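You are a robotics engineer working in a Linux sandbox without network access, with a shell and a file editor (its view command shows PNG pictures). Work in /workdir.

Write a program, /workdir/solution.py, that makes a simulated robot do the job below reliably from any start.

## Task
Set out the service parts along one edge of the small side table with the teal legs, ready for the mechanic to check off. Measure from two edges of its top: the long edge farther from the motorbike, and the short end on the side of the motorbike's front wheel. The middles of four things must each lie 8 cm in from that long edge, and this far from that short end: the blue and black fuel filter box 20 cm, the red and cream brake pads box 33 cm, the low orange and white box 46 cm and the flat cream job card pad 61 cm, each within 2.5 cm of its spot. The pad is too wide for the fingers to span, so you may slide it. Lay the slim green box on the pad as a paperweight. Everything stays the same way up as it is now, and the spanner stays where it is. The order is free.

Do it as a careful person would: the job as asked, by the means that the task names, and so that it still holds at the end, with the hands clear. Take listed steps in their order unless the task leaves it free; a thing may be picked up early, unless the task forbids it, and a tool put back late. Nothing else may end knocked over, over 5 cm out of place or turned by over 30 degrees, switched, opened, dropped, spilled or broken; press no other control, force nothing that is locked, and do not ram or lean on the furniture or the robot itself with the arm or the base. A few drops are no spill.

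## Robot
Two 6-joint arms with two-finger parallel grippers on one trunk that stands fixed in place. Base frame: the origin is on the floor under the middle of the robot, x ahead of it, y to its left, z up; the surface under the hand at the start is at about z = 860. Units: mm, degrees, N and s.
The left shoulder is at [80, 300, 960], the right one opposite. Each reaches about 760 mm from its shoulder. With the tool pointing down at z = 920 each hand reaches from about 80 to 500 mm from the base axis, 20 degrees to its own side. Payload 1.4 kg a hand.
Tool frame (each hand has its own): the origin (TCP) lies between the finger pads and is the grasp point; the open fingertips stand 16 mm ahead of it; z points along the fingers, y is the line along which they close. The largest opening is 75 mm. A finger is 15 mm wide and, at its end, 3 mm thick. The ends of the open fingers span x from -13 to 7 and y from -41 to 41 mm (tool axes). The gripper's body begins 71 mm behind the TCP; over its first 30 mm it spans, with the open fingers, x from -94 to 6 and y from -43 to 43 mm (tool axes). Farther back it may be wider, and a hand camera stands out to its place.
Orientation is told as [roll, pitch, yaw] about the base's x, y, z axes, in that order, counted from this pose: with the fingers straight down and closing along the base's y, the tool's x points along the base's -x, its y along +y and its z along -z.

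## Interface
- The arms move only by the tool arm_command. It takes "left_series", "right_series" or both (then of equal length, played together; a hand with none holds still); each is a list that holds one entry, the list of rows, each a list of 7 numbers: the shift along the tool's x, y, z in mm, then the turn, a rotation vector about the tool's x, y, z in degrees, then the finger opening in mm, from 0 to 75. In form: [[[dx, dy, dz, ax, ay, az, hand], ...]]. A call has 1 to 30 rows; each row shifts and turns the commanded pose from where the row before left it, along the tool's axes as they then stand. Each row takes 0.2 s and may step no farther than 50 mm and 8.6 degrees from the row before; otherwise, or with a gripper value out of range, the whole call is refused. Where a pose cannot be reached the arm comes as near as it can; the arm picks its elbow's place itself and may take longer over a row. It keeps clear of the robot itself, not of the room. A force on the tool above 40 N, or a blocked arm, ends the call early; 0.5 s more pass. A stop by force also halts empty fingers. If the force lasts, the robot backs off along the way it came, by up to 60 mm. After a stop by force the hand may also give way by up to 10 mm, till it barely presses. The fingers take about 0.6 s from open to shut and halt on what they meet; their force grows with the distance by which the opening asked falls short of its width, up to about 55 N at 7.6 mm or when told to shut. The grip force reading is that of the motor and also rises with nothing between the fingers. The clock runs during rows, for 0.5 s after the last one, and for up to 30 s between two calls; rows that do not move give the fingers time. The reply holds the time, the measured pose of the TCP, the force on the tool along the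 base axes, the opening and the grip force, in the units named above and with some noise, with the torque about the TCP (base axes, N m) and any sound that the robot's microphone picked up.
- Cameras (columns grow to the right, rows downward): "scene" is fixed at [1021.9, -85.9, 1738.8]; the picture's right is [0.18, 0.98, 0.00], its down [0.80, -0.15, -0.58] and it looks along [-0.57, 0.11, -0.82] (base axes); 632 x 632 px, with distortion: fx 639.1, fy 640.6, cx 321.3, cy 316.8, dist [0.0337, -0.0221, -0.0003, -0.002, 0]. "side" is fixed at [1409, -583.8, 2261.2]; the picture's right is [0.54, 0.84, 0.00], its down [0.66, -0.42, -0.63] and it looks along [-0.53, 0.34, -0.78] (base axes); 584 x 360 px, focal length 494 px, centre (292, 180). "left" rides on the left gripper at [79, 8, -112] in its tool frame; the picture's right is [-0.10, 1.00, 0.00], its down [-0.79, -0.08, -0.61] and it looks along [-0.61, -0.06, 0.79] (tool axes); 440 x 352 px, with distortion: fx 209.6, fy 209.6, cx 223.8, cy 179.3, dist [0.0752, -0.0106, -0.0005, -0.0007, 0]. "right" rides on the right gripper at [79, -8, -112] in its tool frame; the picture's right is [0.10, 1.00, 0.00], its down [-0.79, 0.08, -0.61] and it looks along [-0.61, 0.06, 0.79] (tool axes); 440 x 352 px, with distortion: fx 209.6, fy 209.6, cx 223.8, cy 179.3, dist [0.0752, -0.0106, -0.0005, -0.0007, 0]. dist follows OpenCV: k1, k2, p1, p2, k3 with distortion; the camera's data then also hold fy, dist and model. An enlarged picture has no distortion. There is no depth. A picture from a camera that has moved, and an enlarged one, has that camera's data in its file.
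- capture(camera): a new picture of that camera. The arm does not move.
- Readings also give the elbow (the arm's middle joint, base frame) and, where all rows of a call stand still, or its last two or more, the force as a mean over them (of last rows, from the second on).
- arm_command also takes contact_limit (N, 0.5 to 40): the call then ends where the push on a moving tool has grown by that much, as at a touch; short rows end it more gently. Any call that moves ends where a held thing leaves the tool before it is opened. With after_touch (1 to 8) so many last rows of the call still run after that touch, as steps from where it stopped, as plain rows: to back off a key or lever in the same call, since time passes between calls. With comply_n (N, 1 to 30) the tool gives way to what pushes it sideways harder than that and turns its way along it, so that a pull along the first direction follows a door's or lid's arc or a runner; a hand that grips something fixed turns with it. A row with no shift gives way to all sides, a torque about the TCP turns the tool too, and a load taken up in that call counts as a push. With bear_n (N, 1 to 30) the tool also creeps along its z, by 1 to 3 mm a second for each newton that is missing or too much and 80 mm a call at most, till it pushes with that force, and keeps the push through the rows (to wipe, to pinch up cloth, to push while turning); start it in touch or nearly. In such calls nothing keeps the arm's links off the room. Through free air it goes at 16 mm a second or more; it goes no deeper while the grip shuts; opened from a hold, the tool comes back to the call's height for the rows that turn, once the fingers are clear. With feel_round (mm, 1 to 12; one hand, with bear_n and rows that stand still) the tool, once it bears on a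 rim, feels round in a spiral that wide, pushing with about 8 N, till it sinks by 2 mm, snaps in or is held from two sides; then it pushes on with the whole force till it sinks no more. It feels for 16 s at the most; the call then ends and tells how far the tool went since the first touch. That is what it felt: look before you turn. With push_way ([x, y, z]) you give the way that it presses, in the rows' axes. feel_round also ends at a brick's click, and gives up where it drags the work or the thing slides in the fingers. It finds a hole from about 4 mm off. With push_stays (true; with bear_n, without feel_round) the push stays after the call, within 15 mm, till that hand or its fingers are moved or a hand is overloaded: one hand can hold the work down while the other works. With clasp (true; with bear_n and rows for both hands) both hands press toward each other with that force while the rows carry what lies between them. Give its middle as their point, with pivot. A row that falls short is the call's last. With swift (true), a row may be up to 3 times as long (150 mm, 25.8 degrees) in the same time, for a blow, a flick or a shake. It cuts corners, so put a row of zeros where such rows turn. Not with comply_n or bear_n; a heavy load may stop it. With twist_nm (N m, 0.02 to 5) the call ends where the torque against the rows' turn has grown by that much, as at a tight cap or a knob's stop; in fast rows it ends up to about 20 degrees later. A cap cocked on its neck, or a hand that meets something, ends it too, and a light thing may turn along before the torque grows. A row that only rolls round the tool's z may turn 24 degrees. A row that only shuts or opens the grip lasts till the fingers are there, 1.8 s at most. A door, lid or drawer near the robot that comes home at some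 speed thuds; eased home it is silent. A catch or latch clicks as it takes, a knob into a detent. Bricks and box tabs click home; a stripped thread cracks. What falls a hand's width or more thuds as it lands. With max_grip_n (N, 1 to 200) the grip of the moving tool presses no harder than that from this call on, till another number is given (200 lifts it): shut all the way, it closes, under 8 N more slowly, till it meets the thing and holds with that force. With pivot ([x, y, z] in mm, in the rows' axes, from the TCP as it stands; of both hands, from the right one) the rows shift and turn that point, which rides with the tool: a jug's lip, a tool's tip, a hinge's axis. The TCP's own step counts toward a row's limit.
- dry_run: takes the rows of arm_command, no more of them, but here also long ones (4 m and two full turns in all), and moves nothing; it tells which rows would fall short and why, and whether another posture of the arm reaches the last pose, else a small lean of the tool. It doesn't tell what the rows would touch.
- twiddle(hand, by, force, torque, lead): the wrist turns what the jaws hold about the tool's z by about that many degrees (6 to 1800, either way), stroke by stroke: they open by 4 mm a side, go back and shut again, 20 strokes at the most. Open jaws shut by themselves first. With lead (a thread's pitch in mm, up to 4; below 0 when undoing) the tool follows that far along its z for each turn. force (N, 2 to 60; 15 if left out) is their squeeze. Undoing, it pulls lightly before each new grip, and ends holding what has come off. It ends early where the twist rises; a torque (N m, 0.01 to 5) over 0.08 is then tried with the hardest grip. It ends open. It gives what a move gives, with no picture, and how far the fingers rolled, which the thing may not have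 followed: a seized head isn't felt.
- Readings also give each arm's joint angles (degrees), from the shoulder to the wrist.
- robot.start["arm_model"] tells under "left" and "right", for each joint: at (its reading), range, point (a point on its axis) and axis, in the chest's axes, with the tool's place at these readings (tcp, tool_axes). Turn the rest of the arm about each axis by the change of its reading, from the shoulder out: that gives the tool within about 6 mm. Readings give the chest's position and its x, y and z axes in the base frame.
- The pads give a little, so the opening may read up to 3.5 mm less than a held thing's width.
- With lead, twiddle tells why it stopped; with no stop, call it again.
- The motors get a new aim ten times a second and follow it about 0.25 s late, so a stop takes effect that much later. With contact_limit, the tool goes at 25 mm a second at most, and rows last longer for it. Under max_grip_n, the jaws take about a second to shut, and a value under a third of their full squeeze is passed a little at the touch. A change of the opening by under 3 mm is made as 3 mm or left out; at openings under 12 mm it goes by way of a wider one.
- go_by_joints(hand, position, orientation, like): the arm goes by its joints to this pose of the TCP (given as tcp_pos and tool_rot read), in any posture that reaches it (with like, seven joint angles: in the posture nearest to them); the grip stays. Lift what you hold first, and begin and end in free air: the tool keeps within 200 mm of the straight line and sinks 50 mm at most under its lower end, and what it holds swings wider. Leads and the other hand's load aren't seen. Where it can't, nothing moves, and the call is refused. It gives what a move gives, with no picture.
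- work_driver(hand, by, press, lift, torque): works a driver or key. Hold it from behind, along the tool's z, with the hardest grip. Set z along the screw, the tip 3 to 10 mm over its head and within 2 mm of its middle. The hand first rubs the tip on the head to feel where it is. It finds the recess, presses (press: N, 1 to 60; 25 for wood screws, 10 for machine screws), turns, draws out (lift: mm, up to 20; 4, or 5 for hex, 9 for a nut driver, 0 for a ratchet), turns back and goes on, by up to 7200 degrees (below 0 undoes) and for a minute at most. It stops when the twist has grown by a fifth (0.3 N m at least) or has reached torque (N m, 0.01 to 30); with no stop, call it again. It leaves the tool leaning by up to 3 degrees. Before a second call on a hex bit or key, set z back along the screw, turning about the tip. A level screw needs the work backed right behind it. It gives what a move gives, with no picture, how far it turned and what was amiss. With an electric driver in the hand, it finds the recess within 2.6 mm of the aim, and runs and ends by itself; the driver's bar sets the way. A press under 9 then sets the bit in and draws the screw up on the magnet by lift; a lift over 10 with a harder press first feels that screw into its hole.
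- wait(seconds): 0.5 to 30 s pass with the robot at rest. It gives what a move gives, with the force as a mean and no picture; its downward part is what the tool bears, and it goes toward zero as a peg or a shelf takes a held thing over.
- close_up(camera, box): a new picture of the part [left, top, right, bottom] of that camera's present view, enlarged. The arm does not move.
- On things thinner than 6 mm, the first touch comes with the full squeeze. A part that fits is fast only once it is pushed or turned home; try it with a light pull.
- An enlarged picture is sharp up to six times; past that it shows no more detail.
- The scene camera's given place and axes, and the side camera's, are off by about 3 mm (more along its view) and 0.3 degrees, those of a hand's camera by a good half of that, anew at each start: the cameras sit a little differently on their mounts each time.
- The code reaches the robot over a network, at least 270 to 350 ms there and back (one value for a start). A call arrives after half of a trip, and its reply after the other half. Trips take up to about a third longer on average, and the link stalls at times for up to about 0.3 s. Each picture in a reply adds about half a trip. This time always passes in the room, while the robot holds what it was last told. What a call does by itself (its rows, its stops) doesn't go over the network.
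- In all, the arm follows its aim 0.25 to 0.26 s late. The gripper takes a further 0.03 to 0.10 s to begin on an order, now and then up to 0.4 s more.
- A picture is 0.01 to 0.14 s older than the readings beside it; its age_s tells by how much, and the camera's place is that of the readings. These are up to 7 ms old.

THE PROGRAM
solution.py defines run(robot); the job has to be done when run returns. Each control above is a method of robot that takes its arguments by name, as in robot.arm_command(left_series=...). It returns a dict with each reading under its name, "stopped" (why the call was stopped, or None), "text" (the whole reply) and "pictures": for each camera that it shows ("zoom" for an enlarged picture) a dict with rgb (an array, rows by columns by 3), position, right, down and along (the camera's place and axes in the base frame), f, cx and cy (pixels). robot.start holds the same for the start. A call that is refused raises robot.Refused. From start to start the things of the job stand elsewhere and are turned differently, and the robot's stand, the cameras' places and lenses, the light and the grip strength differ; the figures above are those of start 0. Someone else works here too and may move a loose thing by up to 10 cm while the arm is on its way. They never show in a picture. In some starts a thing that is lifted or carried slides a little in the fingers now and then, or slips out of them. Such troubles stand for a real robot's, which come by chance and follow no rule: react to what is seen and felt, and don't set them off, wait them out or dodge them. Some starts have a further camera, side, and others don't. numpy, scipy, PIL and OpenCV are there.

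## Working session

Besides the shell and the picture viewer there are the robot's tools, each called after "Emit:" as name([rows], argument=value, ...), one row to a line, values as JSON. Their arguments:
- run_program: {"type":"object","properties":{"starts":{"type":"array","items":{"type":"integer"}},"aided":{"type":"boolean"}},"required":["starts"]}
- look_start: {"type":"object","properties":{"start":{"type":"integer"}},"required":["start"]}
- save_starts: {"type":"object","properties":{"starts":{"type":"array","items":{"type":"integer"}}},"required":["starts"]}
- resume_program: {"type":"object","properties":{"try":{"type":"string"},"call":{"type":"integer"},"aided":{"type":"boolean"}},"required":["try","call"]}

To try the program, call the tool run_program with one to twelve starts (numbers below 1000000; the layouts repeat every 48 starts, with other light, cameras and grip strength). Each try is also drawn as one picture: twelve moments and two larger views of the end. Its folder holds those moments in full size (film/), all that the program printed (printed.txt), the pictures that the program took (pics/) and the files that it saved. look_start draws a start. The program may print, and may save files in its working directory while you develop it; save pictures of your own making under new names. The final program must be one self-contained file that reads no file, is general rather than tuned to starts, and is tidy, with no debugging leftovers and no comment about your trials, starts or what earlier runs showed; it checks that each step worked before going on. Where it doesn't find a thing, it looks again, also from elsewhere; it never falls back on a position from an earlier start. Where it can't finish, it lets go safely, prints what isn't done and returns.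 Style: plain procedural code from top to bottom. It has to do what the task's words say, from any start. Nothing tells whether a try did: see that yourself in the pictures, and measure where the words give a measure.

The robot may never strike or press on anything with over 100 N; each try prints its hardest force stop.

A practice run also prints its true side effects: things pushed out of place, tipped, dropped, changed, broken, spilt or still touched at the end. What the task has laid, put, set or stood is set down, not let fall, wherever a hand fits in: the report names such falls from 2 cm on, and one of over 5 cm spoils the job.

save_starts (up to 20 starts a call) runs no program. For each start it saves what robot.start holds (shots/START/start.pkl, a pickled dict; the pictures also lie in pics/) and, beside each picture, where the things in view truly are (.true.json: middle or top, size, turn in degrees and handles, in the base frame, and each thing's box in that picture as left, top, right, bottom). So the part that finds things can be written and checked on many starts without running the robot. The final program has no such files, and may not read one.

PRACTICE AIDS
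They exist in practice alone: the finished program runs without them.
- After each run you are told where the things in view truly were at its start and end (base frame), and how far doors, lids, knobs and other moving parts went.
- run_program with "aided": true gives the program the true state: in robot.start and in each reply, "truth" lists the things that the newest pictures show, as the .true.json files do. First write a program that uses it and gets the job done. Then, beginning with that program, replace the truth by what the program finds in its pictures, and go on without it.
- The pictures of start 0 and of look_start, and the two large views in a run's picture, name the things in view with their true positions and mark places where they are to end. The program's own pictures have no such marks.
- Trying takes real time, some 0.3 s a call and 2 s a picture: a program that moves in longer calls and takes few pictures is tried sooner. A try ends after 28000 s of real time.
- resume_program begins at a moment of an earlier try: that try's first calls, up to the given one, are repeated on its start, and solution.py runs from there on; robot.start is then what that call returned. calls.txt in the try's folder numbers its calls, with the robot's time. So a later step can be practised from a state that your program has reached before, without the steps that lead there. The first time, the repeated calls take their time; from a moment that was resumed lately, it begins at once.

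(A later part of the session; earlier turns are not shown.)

```bash
cd /workdir; cat src/3_arm.py src/4_plan.py
```

```text
# ---------------------------------------------------------------- moving an arm
#
# The motors read the joints some degrees off. A tool pose is (p, axes); the arm's "aim" and "read"
# are in the motors' terms, and "offsets" and "rest" turn those into true poses.

def tool_pose(reply, hand):
    axes = Rotation.from_euler("xyz", reply[hand + "_tool_rot"], degrees=True).as_matrix() @ DOWN
    return np.array(reply[hand + "_tcp_pos"], float), axes


def new_arm(robot, hand):
    pose = tool_pose(robot.start, hand)
    return {"robot": robot, "hand": hand, "side": SIDE[hand], "aim": pose, "read": pose, "gap": OPEN, "width": OPEN,
            "offsets": np.zeros(6), "shift": np.zeros(3), "cov": ARM_DOUBT,
            "rest": np.zeros(6), "mount": np.zeros(3), "holding": False, "failed": []}


def true_joints(arm):
    return joints_for(arm["side"], *arm["read"]) + arm["offsets"]


def true_pose(arm):
    p, axes = links_at(arm["side"], true_joints(arm))[:2]
    return p + arm["shift"] + arm["rest"][3:], turn(arm["rest"][:3]) @ axes


def as_read(arm, p, axes):
    """What the motors read when the tool is truly at this pose."""
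    q = joints_for(arm["side"], p - arm["shift"] - arm["rest"][3:], turn(-arm["rest"][:3]) @ axes)
    return links_at(arm["side"], q - arm["offsets"])[:2]


def send(arm, poses, stride=FAST, still=0, **options):
    """Leads the arm's aim through the poses, with at most stride mm to a row."""
    rows, (p0, axes0) = [], arm["aim"]
    for p, axes in poses:
        swing = rotvec_of(axes0.T @ axes)
        count = int(max(np.linalg.norm(p - p0) / stride, np.linalg.norm(swing) / (stride / 5))) + 1
        rows += [[*((p - p0) / count @ axes0 @ turn(swing * k / count)), *(swing / count), arm["gap"]]
                 for k in range(count)]
        p0, axes0 = p, axes
    rows = np.array(rows + [[0] * 6 + [arm["gap"]]] * still).tolist()
    for first in range(0, len(rows), 30):
        reply = arm["robot"].arm_command(**{arm["hand"] + "_series": [rows[first:first + 30]]}, **options)
        arm["read"], arm["width"] = tool_pose(reply, arm["hand"]), reply[arm["hand"] + "_finger_gap"]
        arm["reply"] = reply  # DEBUG
        if reply["stopped"] or "out of reach" in reply["text"]:
            arm["aim"] = arm["read"]
            raise Trouble(f"the {arm['hand']} arm stopped: {reply['stopped'] or 'out of reach'}")
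    arm["aim"] = p0, axes0


def set_fingers(arm, gap, **options):
    arm["gap"] = gap
    send(arm, [], still=3, **options)


def nudge(arm, shift, stride=SLOW, **options):
    send(arm, [(arm["aim"][0] + shift, arm["aim"][1])], stride, **options)


def relax(arm):
    """Takes the strain out of the arm where it stands, then raises the tool a little."""
    p, axes = arm["read"]
    send(arm, [(p, axes), (p + 12 * UP, axes)], 7)


def bearing(arm):
    """Whether the tool stands well above its aim, as it does when it rests on something."""
    return arm["read"][0][2] - arm["aim"][0][2] > 15


def settle(arm, p, axes, within=1.5, ways=(1, 1, 1)):
    """Makes up for the joints' friction till the tool stands at this true pose. Gives the distance left."""
    p, axes = as_read(arm, p, axes)
    for _ in range(5):
        miss, tilt = (p - arm["read"][0]) * ways, rotvec_of(axes @ arm["read"][1].T)
        if bearing(arm):
            miss[2] = max(miss[2], 0)
        if not within < np.abs(miss).max() < 25:
            break
        send(arm, [(arm["aim"][0] + .8 * np.clip(miss, -12, 12), turn(.5 * tilt) @ arm["aim"][1])], SLOW)
    return np.linalg.norm((p - arm["read"][0]) * ways)


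def go(arm, poses, stride=FAST, **options):
    """Moves through true poses."""
    send(arm, [as_read(arm, *pose) for pose in poses], stride, **options)


def go_by_joints(arm, goals):
    """Moves through true joint angles, each joint at an even pace."""
    poses, q = [], true_joints(arm)
    for goal in goals:
        steps = np.linspace(q, goal, int(np.abs(goal - q).max() / 3.5) + 2)[1:]
        poses += zip(*links_at(arm["side"], steps - arm["offsets"])[:2])
        q = goal
    send(arm, poses, 42)


def press_depth(arm):
    """How far below a thing to aim for a light press; the arm is the softer the farther it reaches."""
    return 5 + 11 * (np.linalg.norm(arm["read"][0][:2] - [60, 300 * arm["side"]]) / 370) ** 2


def follow(arm, poses, pressing):
    """Leads the tool on from the first true pose through the others, making up for its lag; a press is kept up."""
    poses = [as_read(arm, *pose) for pose in poses]
    lead, miss = arm["aim"][0] - arm["read"][0], poses[0][0] - arm["read"][0]
    for first in range(1, len(poses), 5):
        if pressing:
            lead[2] = -miss[2] - press_depth(arm)
        if pressing and first == 1:
            send(arm, [(poses[0][0] + lead, poses[0][1])], 7)
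        stretch = poses[first:first + 5]
        send(arm, [(p + lead, axes) for p, axes in stretch], SLOW)
        miss = stretch[-1][0] - arm["read"][0]
        if pressing: debug('   drag', miss, arm["read"][0] - arm["aim"][0], arm["reply"][arm["hand"] + "_contact_force"])  # DEBUG
        if np.linalg.norm(miss) > 35:
            raise Trouble(f"the {arm['hand']} hand is off its way")
        lead += .6 * miss


def touch_down(arm, drop):
    """Lowers the tool till it, or what it holds, stands on something that lies about drop below, or less."""
    floor, stretches, stalls = arm["read"][0][2] - drop, int(abs(drop) / 13) + 1, 0
    for k, step in enumerate([drop / stretches] * stretches + [4] * 12):
        height = arm["read"][0][2]
        nudge(arm, -step * UP)
        stalls = stalls + 1 if k >= stretches and height - arm["read"][0][2] < 1.3 else 0
        debug('   down', round(arm["read"][0][2] - floor, 1), (arm["read"][0] - arm["aim"][0]))  # DEBUG
        if bearing(arm) or stalls > (height > floor + 5) + (height > floor + 10):
            return
    raise Trouble(f"the {arm['hand']} hand finds nothing to rest on")


def parked(side):
    return joints_for(side, np.array([215.0, 430 * side, 1010]), tool_axes(40 * side, 5))


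# ---------------------------------------------------------------- the cameras and the arms

def mask_arm(view, arm, grow):
    p, axes = true_pose(arm)
    joints = links_at(arm["side"], true_joints(arm))[2]
    bodies = [part @ axes.T + p for part in hand_parts(arm["side"], arm["width"])]
    bodies += [np.vstack([CUBE * 80 + joints[k], CUBE * 80 + joints[k + 1]]) for k in (1, 2, 3)]
    for body in bodies:
        view["free"] = view["free"] & ~outline(view, body, grow)


def room_view(arms, camera, shift=np.zeros(6)):
    """A new picture of a fixed camera, set true by shift, with the arms masked out."""
    view = make_view(arms[0]["robot"].capture(camera=camera)["pictures"][camera])
    view = shifted(view, shift, view["eye"])
    for arm in arms:
        mask_arm(view, arm, 5)
    return view


def hand_view(arm):
    """A new picture of the hand's camera, posed as well as is known, with the hand masked out."""
    view = make_view(arm["robot"].capture(camera=arm["hand"])["pictures"][arm["hand"]])
    (p, axes), (true_p, true_axes) = arm["read"], true_pose(arm)
    view["eye"] = view["eye"] + axes @ arm["mount"]
    for part in hand_parts(arm["side"], arm["width"])[:6]:
        view["free"] &= ~outline(view, part @ axes.T + p, 5)
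    return shifted(view, np.append(rotvec_of(true_axes @ axes.T), true_p - p), p)


def find_mount(arm):
    """Finds how far the hand's camera sits off its place, from the outline of the open fingers."""
    view, (p, axes) = hand_view(arm), arm["read"]
    view = {**view, "eye": (view["eye"] - p) @ axes, "axes": axes.T @ view["axes"]}
    z, back, thick = FINGER.T
    half = arm["width"] / 2
    lines = [np.stack([0 * z + FINGER_X, half + thick, z], 1), np.stack([back, half + .4 + (16 - z) / 18, z], 1)[:5]]
    lines += [line * [1, -1, 1] for line in lines]
    points = np.concatenate([line[:-1] + share * np.diff(line, axis=0) for line in lines for share in (.2, .4, .6, .8)])
    ways = np.concatenate([np.diff(line, axis=0) / 10 for line in lines for _ in range(4)])
    shift = np.zeros(3)
    for reach in (12, 9, 6, 4, 3):
        offsets, strengths, gain = match_edges({**view, "eye": view["eye"] + shift}, points, ways, reach)
        shift += robust_step(-gain, offsets, strengths, reach, np.eye(3) / 4, shift)[0]
    if np.mean(strengths * (np.abs(offsets) < 1.5)) > .5:
        arm["mount"] = shift


def in_sight(view, world):
    """The things of which enough shows in the view, with the number of their pixels."""
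    sizes = {name: (outline(view, corners(name, world[name])) & view["free"] & ~hiding(view, world, name)).sum()
             for name in TITLE if name in world and project(view, corners(name, world[name]))[1].min() > 15}
    return {name: size for name, size in sizes.items() if size > 250}


def gone(view, world, names):
    """Those of the named things that this view should show well, but doesn't."""
    shares = colours(view, world, names)
    return [name for name in names if shown_share(view, world, name) > .5
            and likeness(view, shares, world, name) < .15]


def look_by_hand(arm, world, target=None):
    """Learns from the hand's camera where the tool truly is. Gives the view and the world as seen in it."""
    arm["rest"] = np.zeros(6)
    view, p = hand_view(arm), true_pose(arm)[0]
    _, _, points, ways = links_at(arm["side"], true_joints(arm))
    slopes = np.hstack([np.vstack([ways.T, np.radians(np.cross(ways, p - points)).T]), np.eye(6)[:, 3:5]])
    cov = arm["cov"] + np.eye(8) * .3 ** 2
    expected = slopes @ cov @ slopes.T + np.diag([.4, .4, .4, 2, 2, 2]) ** 2
    shares, sizes = colours(view, world), in_sight(view, world)
    sums = {name: row_sums(shares, name) for name in sizes}

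    def score(shifts):
        total, back = -.5 * (shifts @ np.linalg.inv(expected) * shifts).sum(1), turn(-shifts[:, :3])
        for name, size in sizes.items():
            middles = np.einsum("nij,nj->ni", back, world[name][:3] - p - shifts[:, 3:]) + p
            total += .7 * evidence(view, sums[name], name, middles, back @ spin(world[name][3])) / np.sqrt(size)
        return total

    slack = dict.fromkeys(["table", *sizes], 1.2)
    fits = [fit_edges(view, world, slack, expected, p, (6, 6, 4, 4, 3, 3, 2, 2), first)
            for first in (climb(score, np.zeros(6), expected), np.zeros(6))]
    debug('   fits', [round(sum(fit[3].values()) + fit[3].get(target, 0), 2) for fit in fits], fits[0][0] - fits[1][0])  # DEBUG
    shift, left, seen, quality = max(fits, key=lambda fit: sum(fit[3].values()) + fit[3].get(target, 0))
    view = shifted(view, shift, p)
    debug_look(arm, view, seen, quality, shift, expected, sizes)  # DEBUG
    if target and (target not in sizes or quality[target] < .45 or gone(view, seen, [target])):
        arm["offsets"], arm["shift"], arm["cov"] = .6 * arm["offsets"], .6 * arm["shift"], ARM_DOUBT
        raise Trouble(f"the {TITLE[target]} is not where it was")
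    if sizes:
        gain = cov @ slopes.T @ np.linalg.inv(expected)
        arm["offsets"], arm["shift"] = arm["offsets"] + (gain @ shift)[:6], arm["shift"] + [*(gain @ shift)[6:], 0]
        arm["cov"] = cov - gain @ (expected - left) @ gain.T
        arm["rest"] = shift - slopes @ gain @ shift
    return view, seen


# ---------------------------------------------------------------- planning one move
#
# A hold is a way to take a thing: its kind ("grip", "press" or "hook"), the tool's pose in the thing's own
# axes, the opening of the fingers, the way in from above ("away"), and the thing's pose once it is held.

def make_hold(kind, p, axes, gap, taken, cost):
    away = .6 * UP - axes[:, 2]
    return {"kind": kind, "p": p, "axes": axes, "gap": gap, "away": away / np.linalg.norm(away),
            "taken": taken, "cost": cost}


def grips(name, pose):
    """Holds across a box's width. Where the hand comes askew, the closing fingers turn the box."""
    length, width, height = SIZE[name]
    twists = np.linspace(-1, 1, 2 * round(TWIST[name] / 9) + 1) * TWIST[name]
    backs = (0, .15, .28, .36, .44)[:5 if width < 40 else 3]
    rises = (0, 7) if height < 40 else (0,)
    for heading, lean, back, twist, rise in product((0, 180), (0, 15, 30, 42, 52, 62, 70), backs, twists, rises):
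        ahead = spin(heading)[:, 0]
        p = -back * length * ahead + UP * (max(23 - height / 2, height / 2 - 22) + rise)
        # The open fingers are centred on the stretch of the box that lies between them.
        middle = p + ahead * (22 - min((.5 - back) * length, 18 + lean / 2)) / 2
        taken = np.append(to_world(pose, middle) - spin(pose[3] + twist) @ middle, pose[3] + twist)
        for gap in {OPEN, min(OPEN, width + 28)}:
            cost = (lean / 45) ** 2 + (twist / 14) ** 2 + 40 * back ** 2 + (OPEN - gap) / 20 + rise
            yield make_hold("grip", p, tool_axes(heading, lean), gap, taken, cost)


def presses(pose):
    """Holds with the fingertips on the pad, to slide it. They only get a purchase where the hand is near upright."""
    for heading, lean, back in product(range(0, 360, 15), (0, 15, 30), (0, 25)):
        axes = tool_axes(heading, lean)
        tip = SIZE["pad"][2] / 2 * UP - back * spin(heading)[:, 0]
        p = tip - axes @ [FINGER_X * (lean > 0), 0, FINGER[0, 0]]
        yield make_hold("press", p, axes, 56, pose, (lean / 30) ** 2 + back / 6)


def hooks(name, pose):
    """Holds with the fingers hooked over a box's far side, to pull it nearer."""
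    length, width, height = SIZE[name]
    for heading, lean, depth in product((90, 270), (30, 42, 47, 52, 57), (10, 15)):
        axes, ahead = tool_axes(heading, lean), spin(heading)[:, 0]
        tip = (width / 2 + 9 + depth * np.tan(np.radians(lean))) * ahead + (height / 2 - depth) * UP
        p = tip - axes @ [FINGER_X, 0, FINGER[0, 0]]
        yield make_hold("hook", p, axes, length - 32, pose, (lean / 35) ** 2 + (15 - depth) / 3)


def tool_at(hold, poses, away=0):
    frames = spin(poses[..., 3])
    return poses[..., :3] + frames @ (hold["p"] + away * hold["away"]), frames @ hold["axes"]


def hover_at(arm, hold, poses):
    """The tool's pose over the thing, drawn toward the shoulder: a little, and more where the arm is stretched."""
    p, axes = tool_at(hold, poses, 110)
    out = (p - [60, 300 * arm["side"], 0]) * [1, 1, 0]
    out /= np.linalg.norm(out, axis=-1, keepdims=True)
    elbow = joints_for(arm["side"], p - 20 * out, axes)[..., 2:3]
    return p - (20 + 35 * ramp(elbow, 55, 20)) * out, axes


def hand_points(arm, hold, gap, away=0):
    """Points of the hand, in the held thing's axes."""
    return np.concatenate(hand_parts(arm["side"], gap)) @ hold["axes"].T + hold["p"] + away * hold["away"]


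def rim_points(name):
    square = CUBE[[0, 2, 6, 4, 0]] * SIZE[name]
    return np.linspace(square[:-1], square[1:], 9, endpoint=False).reshape(-1, 3)


def spread(points, poses):
    return points @ np.swapaxes(spin(poses[:, 3]), 1, 2) + poses[:, None, :3]
< truncated lines 312-341 >
...(gaps, least=4):
    return np.where(gaps > least, 3 * ramp(gaps, 35, 0) ** 2 + 12 * ramp(gaps, 14, 0) ** 2, np.inf)


def strain(arm, p, axes):
    """Cost of tool poses for the arm's joints; endless where they are out of range."""
    q = joints_for(arm["side"], p - arm["shift"], axes) - arm["offsets"]
    margin = np.minimum(q - JOINT_RANGE[:, 0], JOINT_RANGE[:, 1] - q)
    return np.where(margin.min(-1) > 0, 3 * (ramp(margin, EASY_MARGIN, 0) ** 2).sum(-1), np.inf)


def reach_costs(arm, hold, poses):
    """Cost for the joints of reaching down to the thing at each of these poses."""
    return (strain(arm, *tool_at(hold, poses)) + .2 * strain(arm, *tool_at(hold, poses, CLEAR))
            + .2 * strain(arm, *hover_at(arm, hold, poses)))


def visit_costs(arm, world, name, hold, poses):
    """Cost of the open hand's way in to, or out from, the thing at each of these poses."""
    cost = reach_costs(arm, hold, poses)
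    ok = np.isfinite(cost)
    if ok.any():
        points = np.concatenate([hand_points(arm, hold, hold["gap"], away) for away in (0, 20, CLEAR, 85)])
        cost[ok] += crowding(room(world, with_support(name, poses), spread(points[points[:, 2] < 100], poses[ok])))
    return cost


def fits(arm, name, pose, hold):
    """Whether the hand stays clear of the table and, on its way in, of the thing itself."""
    points = np.concatenate([hand_points(arm, hold, hold["gap"], away) for away in (0, 12, 25, 45)])
    points = to_world(hold["taken"], points)
    above = points[:, 2] - TOP
    tips = np.linalg.norm(points - tool_at(hold, hold["taken"])[0], axis=1) < 50
    gaps = box_distance(name, pose, points)
    return above.min() > 6 and gaps[~tips].min() > 4 and (hold["kind"] == "press" or gaps[tips].min() > 4)


def carry_costs(arm, world, name, hold, poses, least):
    """Cost per mm of moving the held thing through each of these poses."""
    cost = 1 + strain(arm, *tool_at(hold, poses))
    cost[edge_room(world["table"], poses[:, :3]) < min(45, edge_room(world["table"], hold["taken"][:3]) - 8)] = np.inf
    if hold["kind"] == "press":
        cost[np.abs(wrap(poses[:, 3] - hold["taken"][3])) > 1] = np.inf
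    ok = np.isfinite(cost)
    points = hand_points(arm, hold, SIZE[name][1] if hold["kind"] == "grip" else hold["gap"])
    points = np.concatenate([rim_points(name), points[points[:, 2] < 100]])
    cost[ok] += 2 * crowding(room(world, [name], spread(points, poses[ok])), least)
    return cost


def line(start, end, step):
    """Poses from start to end, at most step apart; a degree counts as a mm and a half."""
    way = end - start
    way[3] = wrap(way[3])
    length = np.linalg.norm(way * [1, 1, 1, 1.5])
    return start + np.linspace(0, 1, int(length / step) + 2)[:, None] * way, length


def find_route(arm, world, name, hold, goals, goal_costs, lift):
    """The cheapest way of the held thing to one of the goals: its cost, its corners in the air, and that goal."""
    start = hold["taken"].copy()
    if hold["kind"] == "grip":
        start[2] = TOP + SIZE[name][2] / 2 + lift + (SIZE["pad"][2] if name == "green" else 0)
    table, least = world["table"], min(4, room(world, [name], spread(rim_points(name), start[None]))[0] - 2)

    def cost_along(a, b):
        poses, length = line(a, b, 6)
        return carry_costs(arm, world, name, hold, poses, least).mean() * (length + 1)

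    def node_of(poses):
        local = to_local(table, poses[..., :3])
        cells = np.round(np.stack([local[..., 0] + 390, local[..., 1] + 195, poses[..., 3] - start[3]]) / 15)
        return np.ravel_multi_index(cells.astype(int), nodes.shape, mode="wrap")

    a, b, yaw = np.meshgrid(np.arange(-390, 391, 15), np.arange(-195, 196, 15), np.arange(0, 360, 15), indexing="ij")
    nodes = np.arange(a.size).reshape(a.shape)
    grid = np.column_stack([to_world(table, np.stack([a, b, 0 * a], -1).reshape(-1, 3)), start[3] + yaw.ravel()])
    grid[:, 2] = start[2]
    grid[node_of(start)] = start
    cost = carry_costs(arm, world, name, hold, grid, least)
    steps = [step for step in product((-1, 0, 1), repeat=3) if step > (0, 0, 0)]
    first = np.tile(nodes.ravel(), len(steps))
    second = np.concatenate([np.roll(nodes, step, (0, 1, 2)).ravel() for step in steps])
    lengths = np.linalg.norm(steps * np.array([15, 15, 22]), axis=1)
    weights = (cost[first] + cost[second]) / 2 * np.repeat(lengths, a.size)
    ok = np.isfinite(weights)
    graph = coo_matrix((weights[ok], (first[ok], second[ok])), (a.size, a.size)).tocsr()
    spent, before = dijkstra(graph, False, node_of(start), True)
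    totals = spent[node_of(goals)] / 200 + goal_costs
    best = totals.argmin()
    if not np.isfinite(totals[best]):
        return None
    trail, node = [np.array([*goals[best, :2], start[2], goals[best, 3]])], before[node_of(goals[best])]
    while node >= 0 and before[node] >= 0:
        trail, node = [grid[node]] + trail, before[node]
    trail = [start] + trail
    spent = np.cumsum([0] + [min(cost_along(*pair), 1e4) for pair in zip(trail, trail[1:])])
    kept = [0]
    while kept[-1] < len(trail) - 1:
        i = kept[-1]
        kept.append(next((k for k in range(len(trail) - 1, i + 1, -1)
                          if cost_along(trail[i], trail[k]) < 1.03 * (spent[k] - spent[i])), i + 1))
    return totals[best], [trail[k] for k in kept], goals[best]


def lookout(arm, pose):
    """Joint angles that hold the hand high, with its camera on this place."""
    way = pose[:2] - [60, 300 * arm["side"]]
    heading, reach = np.degrees(np.arctan2(way[1], way[0])), np.clip(np.linalg.norm(way) - 70, 260, 465)
    p = np.array([60, 300 * arm["side"], TOP + 145]) + reach * spin(heading)[:, 0]
    return joints_for(arm["side"], p, tool_axes(heading, np.interp(reach, [330, 465], [5, 24])))


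def hover_joints(arm, hold, pose):
    p, axes = hover_at(arm, hold, pose)
    return joints_for(arm["side"], p - arm["shift"], axes)


def can_swoop(arm, world, hold, pose):
    """Whether the hand can go by its joints between the lookout and its place over the thing."""
    p, axes = links_at(arm["side"], np.linspace(lookout(arm, pose), hover_joints(arm, hold, pose), 12))[:2]
    points = np.concatenate(hand_parts(arm["side"], hold["gap"]))
    return room(world, [], points @ np.swapaxes(axes, 1, 2) + p[:, None]).min() > 12


def times_failed(arm, p, axes):
    """How often this arm has failed to take a thing with its tool near this pose."""
    return sum(np.linalg.norm(p - old_p) < 20 and np.linalg.norm(rotvec_of(axes @ old_axes.T)) < 14
               for old_p, old_axes in arm["failed"])


def plan_move(arms, world, name, goals, goal_costs, lift):
    """The best move of a thing to one of the goals, by either arm, or None."""
    pose, options = world[name], []
    goal_costs = goal_costs + crowding(thing_room(world, name, goals))
    goals, goal_costs = goals[np.isfinite(goal_costs)], goal_costs[np.isfinite(goal_costs)]
    if not len(goals):
        return None
    for arm, hold in product(arms, list(presses(pose) if name == "pad" else grips(name, pose))):
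        cost = hold["cost"] + visit_costs(arm, world, name, hold, hold["taken"][None])[0]
        if np.isfinite(cost) and fits(arm, name, pose, hold):
            cost += 3 * times_failed(arm, *tool_at(hold, hold["taken"]))
            if hold["taken"][3] != pose[3]:
                cost += crowding(thing_room(world, name, line(pose, hold["taken"], 10)[0][1:])).max()
            easiest = (goal_costs + strain(arm, *tool_at(hold, goals))).min()
            options.append((cost + easiest, cost, arm, hold))
    best, tries = None, 0
    for least, cost, arm, hold in sorted(options, key=lambda option: option[0]):
        if not np.isfinite(least) or tries == 14 or best and (least + 2 > best["cost"] or tries > 5):
            break
        ends = goal_costs + visit_costs(arm, world, name, hold, goals)
        if not np.isfinite(ends).any() or not can_swoop(arm, world, hold, hold["taken"]):
            continue
        tries += 1
        route = find_route(arm, world, name, hold, goals, ends, lift)
        if route:
            extra, bends, goal = route
            if can_swoop(arm, {**world, name: goal}, hold, goal) and (not best or cost + extra < best["cost"]):
                best = {"name": name, "arm": arm, "hold": hold, "cost": cost + extra, "route": bends, "goal": goal}
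    return best


def grip_costs(arms, name, pose):
    """A function that gives the cost of the easiest grip of this box at other poses, other things aside."""
    holds = [hold for hold in grips(name, pose) if hold["gap"] == OPEN and fits(arms[0], name, pose, hold)]
    return lambda poses: np.min([hold["cost"] + reach_costs(arm, hold, poses + hold["taken"] - pose)
                                 for arm, hold in product(arms, holds)], 0)


def plan_pull(arms, world, name, reserved):
    """The best pull of a box that is hard to grip, along an arc, to where that is easy; or None."""
    pose, best = world[name], None
    to_grip = grip_costs(arms, name, pose)
    if to_grip(pose) < PULL_FROM[name]:
        return None
    for arm, hold in product(arms, list(hooks(name, pose))):
        cost = hold["cost"] + visit_costs(arm, world, name, hold, pose[None])[0]
        if not (np.isfinite(cost) and fits(arm, name, pose, hold) and can_swoop(arm, world, hold, pose)):
            continue
        cost += 3 * times_failed(arm, *tool_at(hold, pose))
        back = -10 * hold["axes"][:, 2] * [1, 1, 0] / np.linalg.norm(hold["axes"][:2, 2])
        for bend in (0, -1, 1, -2, 2):
            yaws = bend * np.maximum(np.arange(-3.0, 19), 0)
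            steps = spin(pose[3] + yaws) @ back
            poses = pose + np.column_stack([np.cumsum(steps, 0) - steps, yaws])
            gaps = free_room(world, name, reserved, poses)
            totals = (cost + abs(bend) / 2 + np.cumsum(carry_costs(arm, world, name, hold, poses, 2)) / 20
                      + visit_costs(arm, world, name, hold, poses) + np.minimum(to_grip(poses), 25)
                      + 12 * ramp(gaps, 35, 5))
            end = 5 + totals[5:].argmin()
            if totals[end] < (best["cost"] if best else np.inf):
                best = {"name": name, "arm": arm, "hold": hold, "cost": totals[end],
                        "route": list(poses[:end + 1]), "goal": poses[end]}
    return best


# ---------------------------------------------------------------- choosing the next move

def spot_of(world, spots, name):
    return (world["pad"][:2] + spots["pad"]) / 2 if name == "green" else spots[name]


def still_to_do(world, spots, moved):
    """The things that are off their spots. The aim is eased for the laden pad and for what was moved thrice."""
    todo, laden = [], "green" in world and rests_on_pad(world, world["green"])
    for name in ORDER:
        within = 18 if name == "green" else 15 if moved[name] >= 3 or name == "pad" and laden else 10
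        if (name not in world or name == "green" and "pad" in todo
                or np.linalg.norm(world[name][:2] - spot_of(world, spots, name)) > within):
            todo.append(name)
    return todo


def final_poses(world, spots, name):
    """A thing's poses on its spot, and their costs; a box is best set square to the table."""
    yaws = np.arange(0.0, 360, 15) + world["table"][3] if name != "pad" else world["pad"][3:]
    z = TOP + SIZE[name][2] / 2 + SIZE["pad"][2] * (name == "green")
    poses = np.array([[*spot_of(world, spots, name), z, yaw] for yaw in yaws])
    return poses, (np.abs(wrap(yaws - world["table"][3], 90)) > 7) * 2.5


def kept_free(world, spots, name):
    """Poses that a thing is yet to take: on its spot and, for the pad, all the way there."""
    pose = np.array([*spots[name], TOP + SIZE[name][2] / 2, world[name][3]])
    if name == "pad":
        return line(world[name], pose, 25)[0]
    return pose + np.outer([0, 45, 90, 135], [0, 0, 0, 1])


def in_the_way(world, name, poses, other):
    """Whether another thing stands where this one would be at these poses."""
    return room({other: world[other]}, [], spread(rim_points(name), poses)).min() < 10


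def spare_poses(world, name, reserved):
    """Poses where a thing is in nobody's way, and their costs."""
    yaws = world["pad"][3:] if name == "pad" else world["table"][3] + np.arange(0, 360, 45)
    a, b, yaw = np.meshgrid(np.arange(-330, 331, 30), np.arange(-135, 136, 30), yaws)
    poses = np.column_stack([to_world(world["table"], np.stack([a, b, 0 * a], -1).reshape(-1, 3)), yaw.ravel()])
    poses[:, 2] = TOP + SIZE[name][2] / 2
    gaps = free_room(world, name, reserved, poses)
    poses, gaps = poses[gaps > 22], gaps[gaps > 22]
    return poses, (50 - gaps) / 10 + 2 * np.abs(np.cos(np.radians(poses[:, 3] - world["table"][3])))


def direct_move(arms, world, spots, todo, lift):
    """The first easy move of a thing straight to its spot, or else the least hard one, or None."""
    moves = []
    for name in todo:
        goals, costs = final_poses(world, spots, name)
        if name != "pad" and "pad" in todo:
            if name == "green" or in_the_way({name: goals[0]}, "pad", kept_free(world, spots, "pad"), name):
                continue
        move = plan_move(arms, world, name, goals, costs, lift)
        if move and move["cost"] < 9:
            return move
        moves += [move] if move else []
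    return min(moves, key=lambda move: move["cost"], default=None)


def clearing_move(arms, world, spots, todo, reserved, lift):
    """A move that clears the way for a thing, or brings it nearer to its spot, or None."""
    for name in todo:
        blockers = [other for other in todo if other not in (name, "pad") and name != "green"
                    and in_the_way(world, name, kept_free(world, spots, name), other)]
        for mover in blockers or [name]:
            poses, costs = spare_poses(world, mover, reserved)
            spot = spots["pad" if mover == "green" else mover]
            distances = np.linalg.norm(poses[:, :2] - spot, axis=1)
            ok = distances < (np.inf if blockers else np.linalg.norm(world[mover][:2] - spot) - 60)
            move = ok.any() and plan_move(arms, world, mover, poses[ok], costs[ok] + distances[ok] / 40, lift)
            if move:
                return move
    return None


def choose_move(arms, world, spots, todo):
    """The next move. A box that is hard to grip is pulled nearer as soon as there is good room for that."""
    reserved = [(name, pose) for name in todo if name != "green" for pose in kept_free(world, spots, name)]
    pulls = [move for name in todo if name in PULL_FROM and (move := plan_pull(arms, world, name, reserved))]
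    pull = min(pulls, key=lambda move: move["cost"], default=None)
    if pull and pull["cost"] < 12:
        return pull
    for lift in LIFTS:
        move = (direct_move(arms, world, spots, todo, lift) or pull
                or clearing_move(arms, world, spots, todo, reserved, lift))
        if move:
            return move
    return None
```

```bash
cd /workdir; cat src/5_job.py; cat src/9_debug.py
```

```text
# ---------------------------------------------------------------- making a move

def withdraw(arm):
    """Takes the open hand up from wherever it is, and parks it."""
    p, axes = true_pose(arm)
    if p[2] < TOP + 125:
        away = .6 * UP - axes[:, 2]
        first = p + min(CLEAR, TOP + 125 - p[2]) * away / np.linalg.norm(away)
        out, across = spin(true_joints(arm)[0]).T[:2]
        back, lean = np.array(list(product((0, 30, 60, 100, 140), (0, 8, 16)))).T
        ends = np.array([*first[:2], TOP + 135]) - back[:, None] * out, turn(-lean[:, None] * across) @ axes
        best = (strain(arm, *ends) + back / 50 + lean / 20).argmin()
        by_way_of = [(first, axes)] if np.isfinite(strain(arm, first, axes)) else []
        go(arm, by_way_of + [(ends[0][best], ends[1][best])], SLOW + 6)
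    go_by_joints(arm, [parked(arm["side"])])


def let_go(arm):
    """Sets down what the hand still holds, opens it and parks it."""
    for _ in range(3):
        try:
            if arm["holding"] and arm["width"] > 15:
                arm["holding"] = False
                touch_down(arm, max(true_pose(arm)[0][2] - arm["held at"] - 12, 0))
            arm["holding"] = False
            set_fingers(arm, OPEN)
            withdraw(arm)
            return
        except (Trouble, arm["robot"].Refused) as trouble:
            print(trouble)


def check_unmoved(arms, cameras, world, but=None):
    """Looks with a fixed camera whether the things still stand where the move was planned for."""
    if cameras:
        view = room_view(arms, *next(iter(cameras.items())))
        if names := gone(view, world, [name for name in TITLE if name in world and name != but]):
            raise Trouble(f"the {TITLE[names[0]]} is not where it was")


def aim(world, move):
    """The pose at which to take the thing, as the hand's camera sees it now."""
    arm, name, hold = move["arm"], move["name"], move["hold"]
    seen = look_by_hand(arm, world, name)[1][name]
    middle = to_world(seen, to_local(world[name], hold["taken"][:3]))
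    taken = np.append(middle, hold["taken"][3] + seen[3] - world[name][3])
    if not np.isfinite(strain(arm, *tool_at(hold, taken))):
        raise Trouble(f"the {TITLE[name]} is out of reach that way")
    return taken


def approach(arms, cameras, world, move):
    """Brings the hand to just over the thing, aiming by its camera. Gives the pose at which to take the thing."""
    arm, name, hold = move["arm"], move["name"], move["hold"]
    arm["gap"] = OPEN
    go_by_joints(arm, [lookout(arm, world[name])])
    look_by_hand(arm, world, name)
    go_by_joints(arm, [hover_joints(arm, hold, hold["taken"])])
    check_unmoved(arms, cameras, world)
    go(arm, [tool_at(hold, aim(world, move), CLEAR)], SLOW)
    taken = aim(world, move)
    arm["gap"] = hold["gap"]
    go(arm, [tool_at(hold, taken, CLEAR)], SLOW)
    settle(arm, *tool_at(hold, taken, CLEAR), 2)
    return taken


def route_poses(move, start):
    bends = [np.array([*start[:2], move["route"][0][2], start[3]])] + move["route"][1:]
    poses = np.vstack([bends[0], *(line(a, b, 12)[0][1:] for a, b in zip(bends, bends[1:]))])
    return list(zip(*tool_at(move["hold"], poses)))


def leave(arm, hold, pose):
    go(arm, [tool_at(hold, pose, 20), tool_at(hold, pose, CLEAR), hover_at(arm, hold, pose)], SLOW)
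    arm["gap"] = OPEN
    go_by_joints(arm, [lookout(arm, pose), parked(arm["side"])])


def slide_thing(arms, cameras, world, move):
    arm, hold, goal = move["arm"], move["hold"], move["goal"]
    taken = approach(arms, cameras, world, move)
    nudge(arm, tool_at(hold, taken, 18)[0] - tool_at(hold, taken, CLEAR)[0])
    if settle(arm, *tool_at(hold, taken, 14), 2.5) > 8:
        raise Trouble(f"the hand can't get to the {TITLE[move['name']]}")
    touch_down(arm, 14 * hold["away"][2])
    taken = aim(world, move)
    move["hold"] = hold = {**hold, "p": to_local(taken, true_pose(arm)[0])}
    debug('   pressed at', hold["p"]); debug_truth(arm, move["name"], taken)  # DEBUG
    follow(arm, route_poses(move, taken), True)
    settle(arm, *tool_at(hold, goal), 2.5, (1, 1, 0))
    debug_truth(arm, move["name"], goal)  # DEBUG
    relax(arm)
    leave(arm, hold, goal)


def pull_thing(arms, cameras, world, move):
    arm, name, hold, goal = move["arm"], move["name"], move["hold"], move["goal"]
    taken = approach(arms, cameras, world, move)
    nudge(arm, tool_at(hold, taken, 6)[0] - tool_at(hold, taken, CLEAR)[0])
    if settle(arm, *tool_at(hold, taken), 2) > 7:
        raise Trouble(f"the hand can't get down behind the {TITLE[name]}")
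    debug_truth(arm, name, taken)  # DEBUG
    follow(arm, route_poses(move, taken), False)
    debug_truth(arm, name, goal)  # DEBUG
    relax(arm)
    leave(arm, hold, goal)


def carry_thing(arms, cameras, world, move):
    arm, name, hold, goal = move["arm"], move["name"], move["hold"], move["goal"]
    taken = approach(arms, cameras, world, move)
    nudge(arm, tool_at(hold, taken, 6)[0] - tool_at(hold, taken, CLEAR)[0])
    miss = settle(arm, *tool_at(hold, taken), 2)
    if miss > 7:
        raise Trouble(f"the hand can't get down round the {TITLE[name]}")
    arm["held at"] = true_pose(arm)[0][2]
    set_fingers(arm, 0, max_grip_n=GRIP_FORCE)
    debug('   grip', round(miss, 1), arm["width"], arm["reply"][arm["hand"] + "_grip_force"], true_pose(arm)[0] - tool_at(hold, taken)[0]); debug_truth(arm, name, taken)  # DEBUG
    if not -6 < arm["width"] - SIZE[name][1] < 8:
        raise Trouble(f"the fingers missed the {TITLE[name]}")
    check_unmoved(arms, cameras, world, name)
    arm["holding"] = True
    move["hold"] = hold = {**hold, "p": to_local(taken, true_pose(arm)[0]) * [1, 0, 1]}
    lifted = np.array([*taken[:2], move["route"][0][2], taken[3]])
    nudge(arm, lifted[:3] - taken[:3] + 4 * UP)
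    settle(arm, *tool_at(hold, lifted), 4)
    debug_truth(arm, name, lifted)  # DEBUG
    follow(arm, route_poses(move, taken), False)
    settle(arm, *tool_at(hold, move["route"][-1]), 2.5)
    debug_truth(arm, name, move["route"][-1])  # DEBUG
    if arm["width"] < SIZE[name][1] - 8:
        raise Trouble(f"the {TITLE[name]} slipped out")
    touch_down(arm, true_pose(arm)[0][2] - tool_at(hold, goal)[0][2])
    arm["holding"] = False
    set_fingers(arm, hold["gap"])
    debug_truth(arm, name, goal)  # DEBUG
    leave(arm, hold, goal)


# ---------------------------------------------------------------- looking the table over

def look_down(arms, place, world):
    """The view of the nearer hand's camera from high over a place, set true by what is known of the world."""
    arm = min(arms, key=lambda arm: abs(place[1] - 300 * arm["side"]))
    go_by_joints(arm, [lookout(arm, place) + [0, -12, 5, 7, 0, 0]])
    view = look_by_hand(arm, world)[0] if world else hand_view(arm)
    go_by_joints(arm, [parked(arm["side"])])
    return view


def locate_table(arms, names):
    """Gives the table's pose, and the shift of each of the named fixed cameras that shows it."""
    for places in ([], [], [WORKSPACE + [0, 250 * side, 0] for side in SIDE.values()]):
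        views = [room_view(arms, camera) for camera in names]
        table = find_table(views + [look_down(arms, place, {}) for place in places])
        if table is not None:
            shifts = {camera: camera_shift(view, table) for camera, view in zip(names, views)}
            return table, {camera: shift for camera, shift in shifts.items() if shift is not None}
    raise Trouble("the table was not found")


def find_spots(arms, table):
    """Looks across the table for the motorbike, and measures the four spots off from the edges that it tells."""
    along, across = spin(table[3]).T[:2]
    for sign, arm in product((1, -1), sorted(arms, key=lambda arm: abs(table[1] - 300 * arm["side"]))):
        normal, shoulder = sign * across, np.array([60, 300 * arm["side"], 0])
        if normal[0] < -.3:
            continue
        way = table[:3] + 800 * normal - shoulder
        heading = np.degrees(np.arctan2(way[1], way[0]))
        p = shoulder + 450 * spin(heading)[:, 0] + (TOP + 320) * UP
        go_by_joints(arm, [joints_for(arm["side"], p, tool_axes(heading, 56))])
        front = bike_front(hand_view(arm), table, normal, along)
        go_by_joints(arm, [parked(arm["side"])])
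        if front:
            corner = table[:3] + front * along * SIZE["table"][0] / 2 - normal * SIZE["table"][1] / 2
            return {name: (corner + FROM_EDGE * normal - far * front * along)[:2] for name, far in FROM_END.items()}
    raise Trouble("the motorbike was not found")


def survey(arms, cameras, table, doubted):
    """Finds the things with the fixed cameras, and with the hands' where those don't show them.

    A hand also has a closer look at a thing that is still seen at a doubted pose (name: pose).
    """
    seen = {"table": table}
    for camera, shift in cameras.items():
        if missing := [name for name in TITLE if name not in seen]:
            view = room_view(arms, camera, shift)
            seen = find_things(view, seen, missing)
            debug_view(view, seen, camera)  # DEBUG
            if "spanner" not in seen and (spanner := find_spanner(view, seen)) is not None:
                seen["spanner"] = spanner
    again = [name for name, pose in doubted.items() if name in seen and np.linalg.norm((seen[name] - pose)[:2]) < 5]
    world = {name: pose for name, pose in seen.items() if name not in again}
    places = [seen[name][:3] for name in again] + list(to_world(table, np.outer([-130, 130, -290, 290], [1, 0, 0])))
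    for place in places:
        if missing := [name for name in TITLE if name not in world]:
            view = look_down(arms, place, {**seen, **world})
            world = {**seen, **find_things(view, world, missing)}
            debug_view(view, world, 'hand')  # DEBUG
    return world


# ---------------------------------------------------------------- the whole job

def do_job(robot, arms, todo):
    """Works through the job, keeping in todo the things that were last seen off their spots."""
    for arm in arms:
        find_mount(arm)
        withdraw(arm)
    table, cameras = locate_table(arms, ["scene", "side"] if "side" in robot.start["pictures"] else ["scene"])
    spots = find_spots(arms, table)
    debug('table', table, cameras, spots)  # DEBUG
    moved, doubted = dict.fromkeys(TITLE, 0), {}
    for moves_left in range(MOST_MOVES, -1, -1):
        world, doubted = survey(arms, cameras, table, doubted), {}
        debug_world(robot, world, spots)  # DEBUG
        todo[:] = still_to_do(world, spots, moved)
        found = [name for name in todo if name in world and (name != "green" or "pad" in world)]
        move = moves_left and choose_move(arms, world, spots, found)
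        if not move:
            return
        debug_move(move, world)  # DEBUG
        try:
            make = {"grip": carry_thing, "press": slide_thing, "hook": pull_thing}[move["hold"]["kind"]]
            make(arms, cameras, world, move)
            moved[move["name"]] += 1
        except (Trouble, robot.Refused) as trouble:
            print(f"Trying again: {trouble}")
            debug(move["arm"]["reply"]["text"]); debug_truth(move["arm"], move["name"], world[move["name"]])  # DEBUG
            move["arm"]["failed"].append(tool_at(move["hold"], move["hold"]["taken"]))
            doubted = {move["name"]: world[move["name"]]}
            let_go(move["arm"])


def run(robot):
    arms, todo = [new_arm(robot, hand) for hand in SIDE], list(ORDER)
    try:
        do_job(robot, arms, todo)
    except (Trouble, robot.Refused, np.linalg.LinAlgError) as trouble:
        print(f"Stopping: {trouble}")
        for arm in arms:
            let_go(arm)
    print("Not in place: " + ", ".join(TITLE[name] for name in todo) if todo else "All parts are set out.")


import pickle, time
np.set_printoptions(precision=1,suppress=True,linewidth=200,legacy='1.25')
NAMES={'side table top':'table','fuel filter box':'fuel','brake pads box':'brake','jet kit box':'jet','job card pad':'pad','spark plug box':'green','12 mm spanner':'spanner'}
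DBG={'n':0,'on':False}
def debug(*a):
    if DBG.get('print'): print(*a)
    if DBG['on']:
        with open('log.txt','a') as f: print(*a,file=f)
def truth_world(TT):
    W={}
    for t in TT:
        n=t['name']
        if n not in NAMES: continue
        if 'centre' in t: W[NAMES[n]]=np.array([*t['centre'][:2],t['foot_top_z'][0]+SIZE[NAMES[n]][2]/2,t['yaw'],t['foot_top_z'][1]-t['foot_top_z'][0]-SIZE[NAMES[n]][2]])
    return W
def debug_view(v,W,tag):
    if not DBG['on']: return
    im=np.clip(np.exp(v['log'])-12,0,255).astype(np.uint8)
    cv2.drawContours(im,cv2.findContours(v['free'].astype(np.uint8),cv2.RETR_LIST,cv2.CHAIN_APPROX_NONE)[0],-1,(0,255,255),1)
    for n in W:
        for u in project(v,edge_points(v,W,n)[0])[0]: cv2.circle(im,tuple(np.round(u).astype(int).tolist()),1,(255,0,255),-1)
    DBG['n']+=1; cv2.imwrite(f"v{DBG['n']:02d}_{tag}.jpg",im[...,::-1])
def debug_look(arm,view,seen,quality,shift,expected,sizes):
    if not DBG['on']: return
    debug_view(view,seen,arm['hand']); sh=colours(view,seen,list(sizes))
    debug('   look',DBG['n'],shift,'chi',round(shift@np.linalg.inv(expected)@shift,1),'table',round(quality['table'],2),{n:(round(shown_share(view,seen,n),2),round(likeness(view,sh,seen,n),2),round(quality[n],2)) for n in sizes})
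def debug_truth(arm,name,pose):
    if DBG['on'] and 'truth' in arm['robot'].start:
        W=truth_world(arm['robot'].capture(camera='scene')['truth'])
        if name in W:
            e=W[name]-[*pose,0]; e[3]=wrap(e[3],180); debug('      truth-plan',name,e,'width',arm['width'])
def debug_world(robot,world,spots):
    debug('world',{n:p[[0,1,3]].round() for n,p in world.items() if n!='table'},'off',{n:round(np.linalg.norm(world[n][:2]-spots[n])) for n in spots if n in world})
    if 'truth' in robot.start:
        T=truth_world(robot.capture(camera='scene')['truth']); debug('   seen-truth',{n:np.append((world[n]-T[n][:4])[:2],wrap(world[n][3]-T[n][3],180)).round() for n in T if n in world}, 'tipped',[n for n in T if abs(T[n][4])>4])
def debug_move(m,world):
    h=m['hold']; n=m['name']
    debug('MOVE',n,h['kind'],m['arm']['hand'],'lean',np.degrees(np.arccos(-h['axes'][2,2])).round(),'twist',(h['taken'][3]-world[n][3]).round(),'p',h['p'],'gap',h['gap'],'cost',round(m['cost'],1),'route',[r.round().tolist() for r in m['route']],'t',m['arm']['reply']['time_s'])
def debug_bike(*a):
    if DBG['on']: pickle.dump(a,open('bike2.pkl','wb'))
_run=run
def run(robot):
    DBG['on']=True
    _run(robot)
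```

```bash
cd /workdir; cat src/[1-5]_*.py | grep -v "# DEBUG" > solution.py; python3 -m py_compile solution.py; wc -l solution.py; grep -nE "debug|DBG|\"reply\"\]|truth|open\(|pickle" solution.py; awk 'length>120' solution.py | wc -l; python3 - <<'E'
import ast,re
s=open('solution.py').read(); t=ast.parse(s)
names=[]
for n in t.body:
    if isinstance(n,(ast.FunctionDef,ast.ClassDef)): names.append(n.name)
    elif isinstance(n,ast.Assign):
        for tg in n.targets:
            names+= [x.id for x in ast.walk(tg) if isinstance(x,ast.Name)]
    elif isinstance(n,(ast.Import,ast.ImportFrom)): names+=[(a.asname or a.name) for a in n.names]
for n in names:
    if len(re.findall(r'\b'+n+r'\b',s))<2: print('unused',n)
import collections
print([n for n,c in collections.Counter(names).items() if c>1])
E
python3 -m pyflakes solution.py 2>&1 | head; tail -5 solution.py | cat -A | tail -4; sed -n 315,365p solution.py
```

```text
1477 solution.py
0
[]
python3.13: No module named pyflakes
        print(f"Stopping: {trouble}")$
        for arm in arms:$
            let_go(arm)$
    print("Not in place: " + ", ".join(TITLE[name] for name in todo) if todo else "All parts are set out.")$
        guesses = random.multivariate_normal(middle, cloud, count)
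        best = guesses[np.argsort(-score(guesses))[:35]]
        middle, cloud = best.mean(0), 1.3 * np.cov(best.T) + floor
    return middle


# ---------------------------------------------------------------- fitting edges

def hidden_by(name, pose, eye, points):
    start, half = to_local(pose, eye), SIZE[name] / 2 + 2
    ray = to_local(pose, points) - start + 1e-9
    a, b = (-half - start) / ray, (half - start) / ray
    enter, leave = np.minimum(a, b).max(1), np.maximum(a, b).min(1)
    return (enter < leave) & (enter < 1) & (leave > 0)


def edge_points(view, world, name):
    """Points on a thing's edges that the camera sees, a few pixels apart, and the edges' directions."""
    pose, half = world[name], SIZE[name] / 2
    eye, limit = to_local(pose, view["eye"]), np.array(view["free"].shape[::-1]) - 1
    points, ways = [np.zeros((0, 3))], [np.zeros((0, 3))]
    edges = [(k, np.roll([0, si, sj], k) * half) for k in range(3) for si, sj in product((-1, 1), repeat=2)]
    edges = [(k, middle) for k, middle in edges if (np.sign(middle) * eye > half).any()]
    for k, middle in edges + [(0, [0, HEADER_LINE, half[2]])] * (name == "pad"):
        edge = to_world(pose, middle + np.outer(np.arange(2 - half[k], half[k] - 1.9), np.eye(3)[k]))
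        uv, depth = project(view, edge)
        inside = (depth > 20) & ((uv > 0) & (uv < limit)).all(1)
        if inside.any():
            kept = np.unique(np.linalg.norm(uv[inside] - uv[inside][0], axis=1) // 5, return_index=True)[1]
            points.append(edge[inside][kept])
            ways.append(np.tile(spin(pose[3])[:, k], (len(kept), 1)))
    points, ways = np.concatenate(points), np.concatenate(ways)
    u, v = np.round(project(view, points)[0]).astype(int).T
    seen = view["free"][v, u]
    for other in world:
        if other not in (name, "table"):
            seen &= ~hidden_by(other, world[other], view["eye"], points)
    return points[seen], ways[seen]


def contrast(step):
    """Size of a step in log colour, with changes of hue counting more than those of lightness."""
    grey = step.mean(-1, keepdims=True)
    return np.sqrt(3 * ((step - grey) ** 2).sum(-1) + grey[..., 0] ** 2)


def edge_slopes(view, points, ways, reach, run):
    """For each point: the contrast across its edge at every half pixel within reach, and pixels per mm of shift."""
    uv, depth = project(view, points)
    along = project(view, points + ways)[0] - uv
    along /= np.linalg.norm(along, axis=1, keepdims=True) + 1e-9
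```

```bash
cd /workdir; grep -n "def spread" solution.py; sed -n '/^def spread/,/^def strain/p' solution.py; ls runs
```

```text
924:def spread(points, poses):
def spread(points, poses):
    return points @ np.swapaxes(spin(poses[:, 3]), 1, 2) + poses[:, None, :3]


def room(world, skip, clouds):
    """How close each cloud of points comes to a thing, counted up to 50 mm."""
    least, low, high = np.full(len(clouds), 50.0), clouds.min(1), clouds.max(1)
    for name in world:
        if name not in ("table", *skip):
            box = corners(name, world[name])
            near = ((low < box.max(0) + 50) & (high > box.min(0) - 50)).all(1)
            least[near] = np.minimum(least[near], box_distance(name, world[name], clouds[near]).min(1))
    return least


def with_support(name, poses):
    """The thing and, where it is raised at these poses, the pad under it."""
    return [name, "pad"] if poses[0, 2] > TOP + SIZE[name][2] / 2 + 1 else [name]


def free_room(world, name, reserved, poses):
    """How close a thing at each of these poses comes to another, or to a reserved (name, pose) of another."""
    rims = spread(rim_points(name), poses)
    return np.min([room(world, [name], rims)] + [room({other: pose}, [name], rims) for other, pose in reserved], 0)


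def thing_room(world, name, poses):
    """How close a thing at each of these poses comes to another; what it would rest on doesn't count."""
    return room(world, with_support(name, poses), spread(rim_points(name), poses))


def crowding(gaps, least=4):
    return np.where(gaps > least, 3 * ramp(gaps, 35, 0) ** 2 + 12 * ramp(gaps, 14, 0) ** 2, np.inf)


def strain(arm, p, axes):
002_start1
004_start0
005_start0
005_start1
005_start2
006_start12
006_start13
006_start17
006_start18
006_start22
006_start26
006_start3
006_start30
006_start33
006_start5
006_start6
006_start8
007_start0
007_start3
008_start11
008_start17
008_start20
008_start33
008_start4
008_start9
009_start0
009_start14
010_start1
010_start2
010_start3
010_start4
010_start5
010_start6
010_start7
010_start8
011_start4
012_start4
013_start4
014_start14
015_start10
015_start11
015_start12
015_start13
015_start15
015_start33
015_start4
015_start9
016_start16
016_start18
016_start19
016_start20
016_start21
016_start22
016_start23
016_start24
017_start25
017_start26
017_start27
017_start28
017_start29
017_start30
017_start31
017_start32
017_start34
017_start35
017_start37
017_start38
018_start12
018_start17
018_start32
018_start33
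018_start39
018_start52
018_start59
018_start62
019_start100
019_start102
019_start107
019_start111
019_start119
019_start123
019_start129
019_start134
019_start150
019_start158
019_start162
019_start52
020_start0
020_start30
020_start9
```

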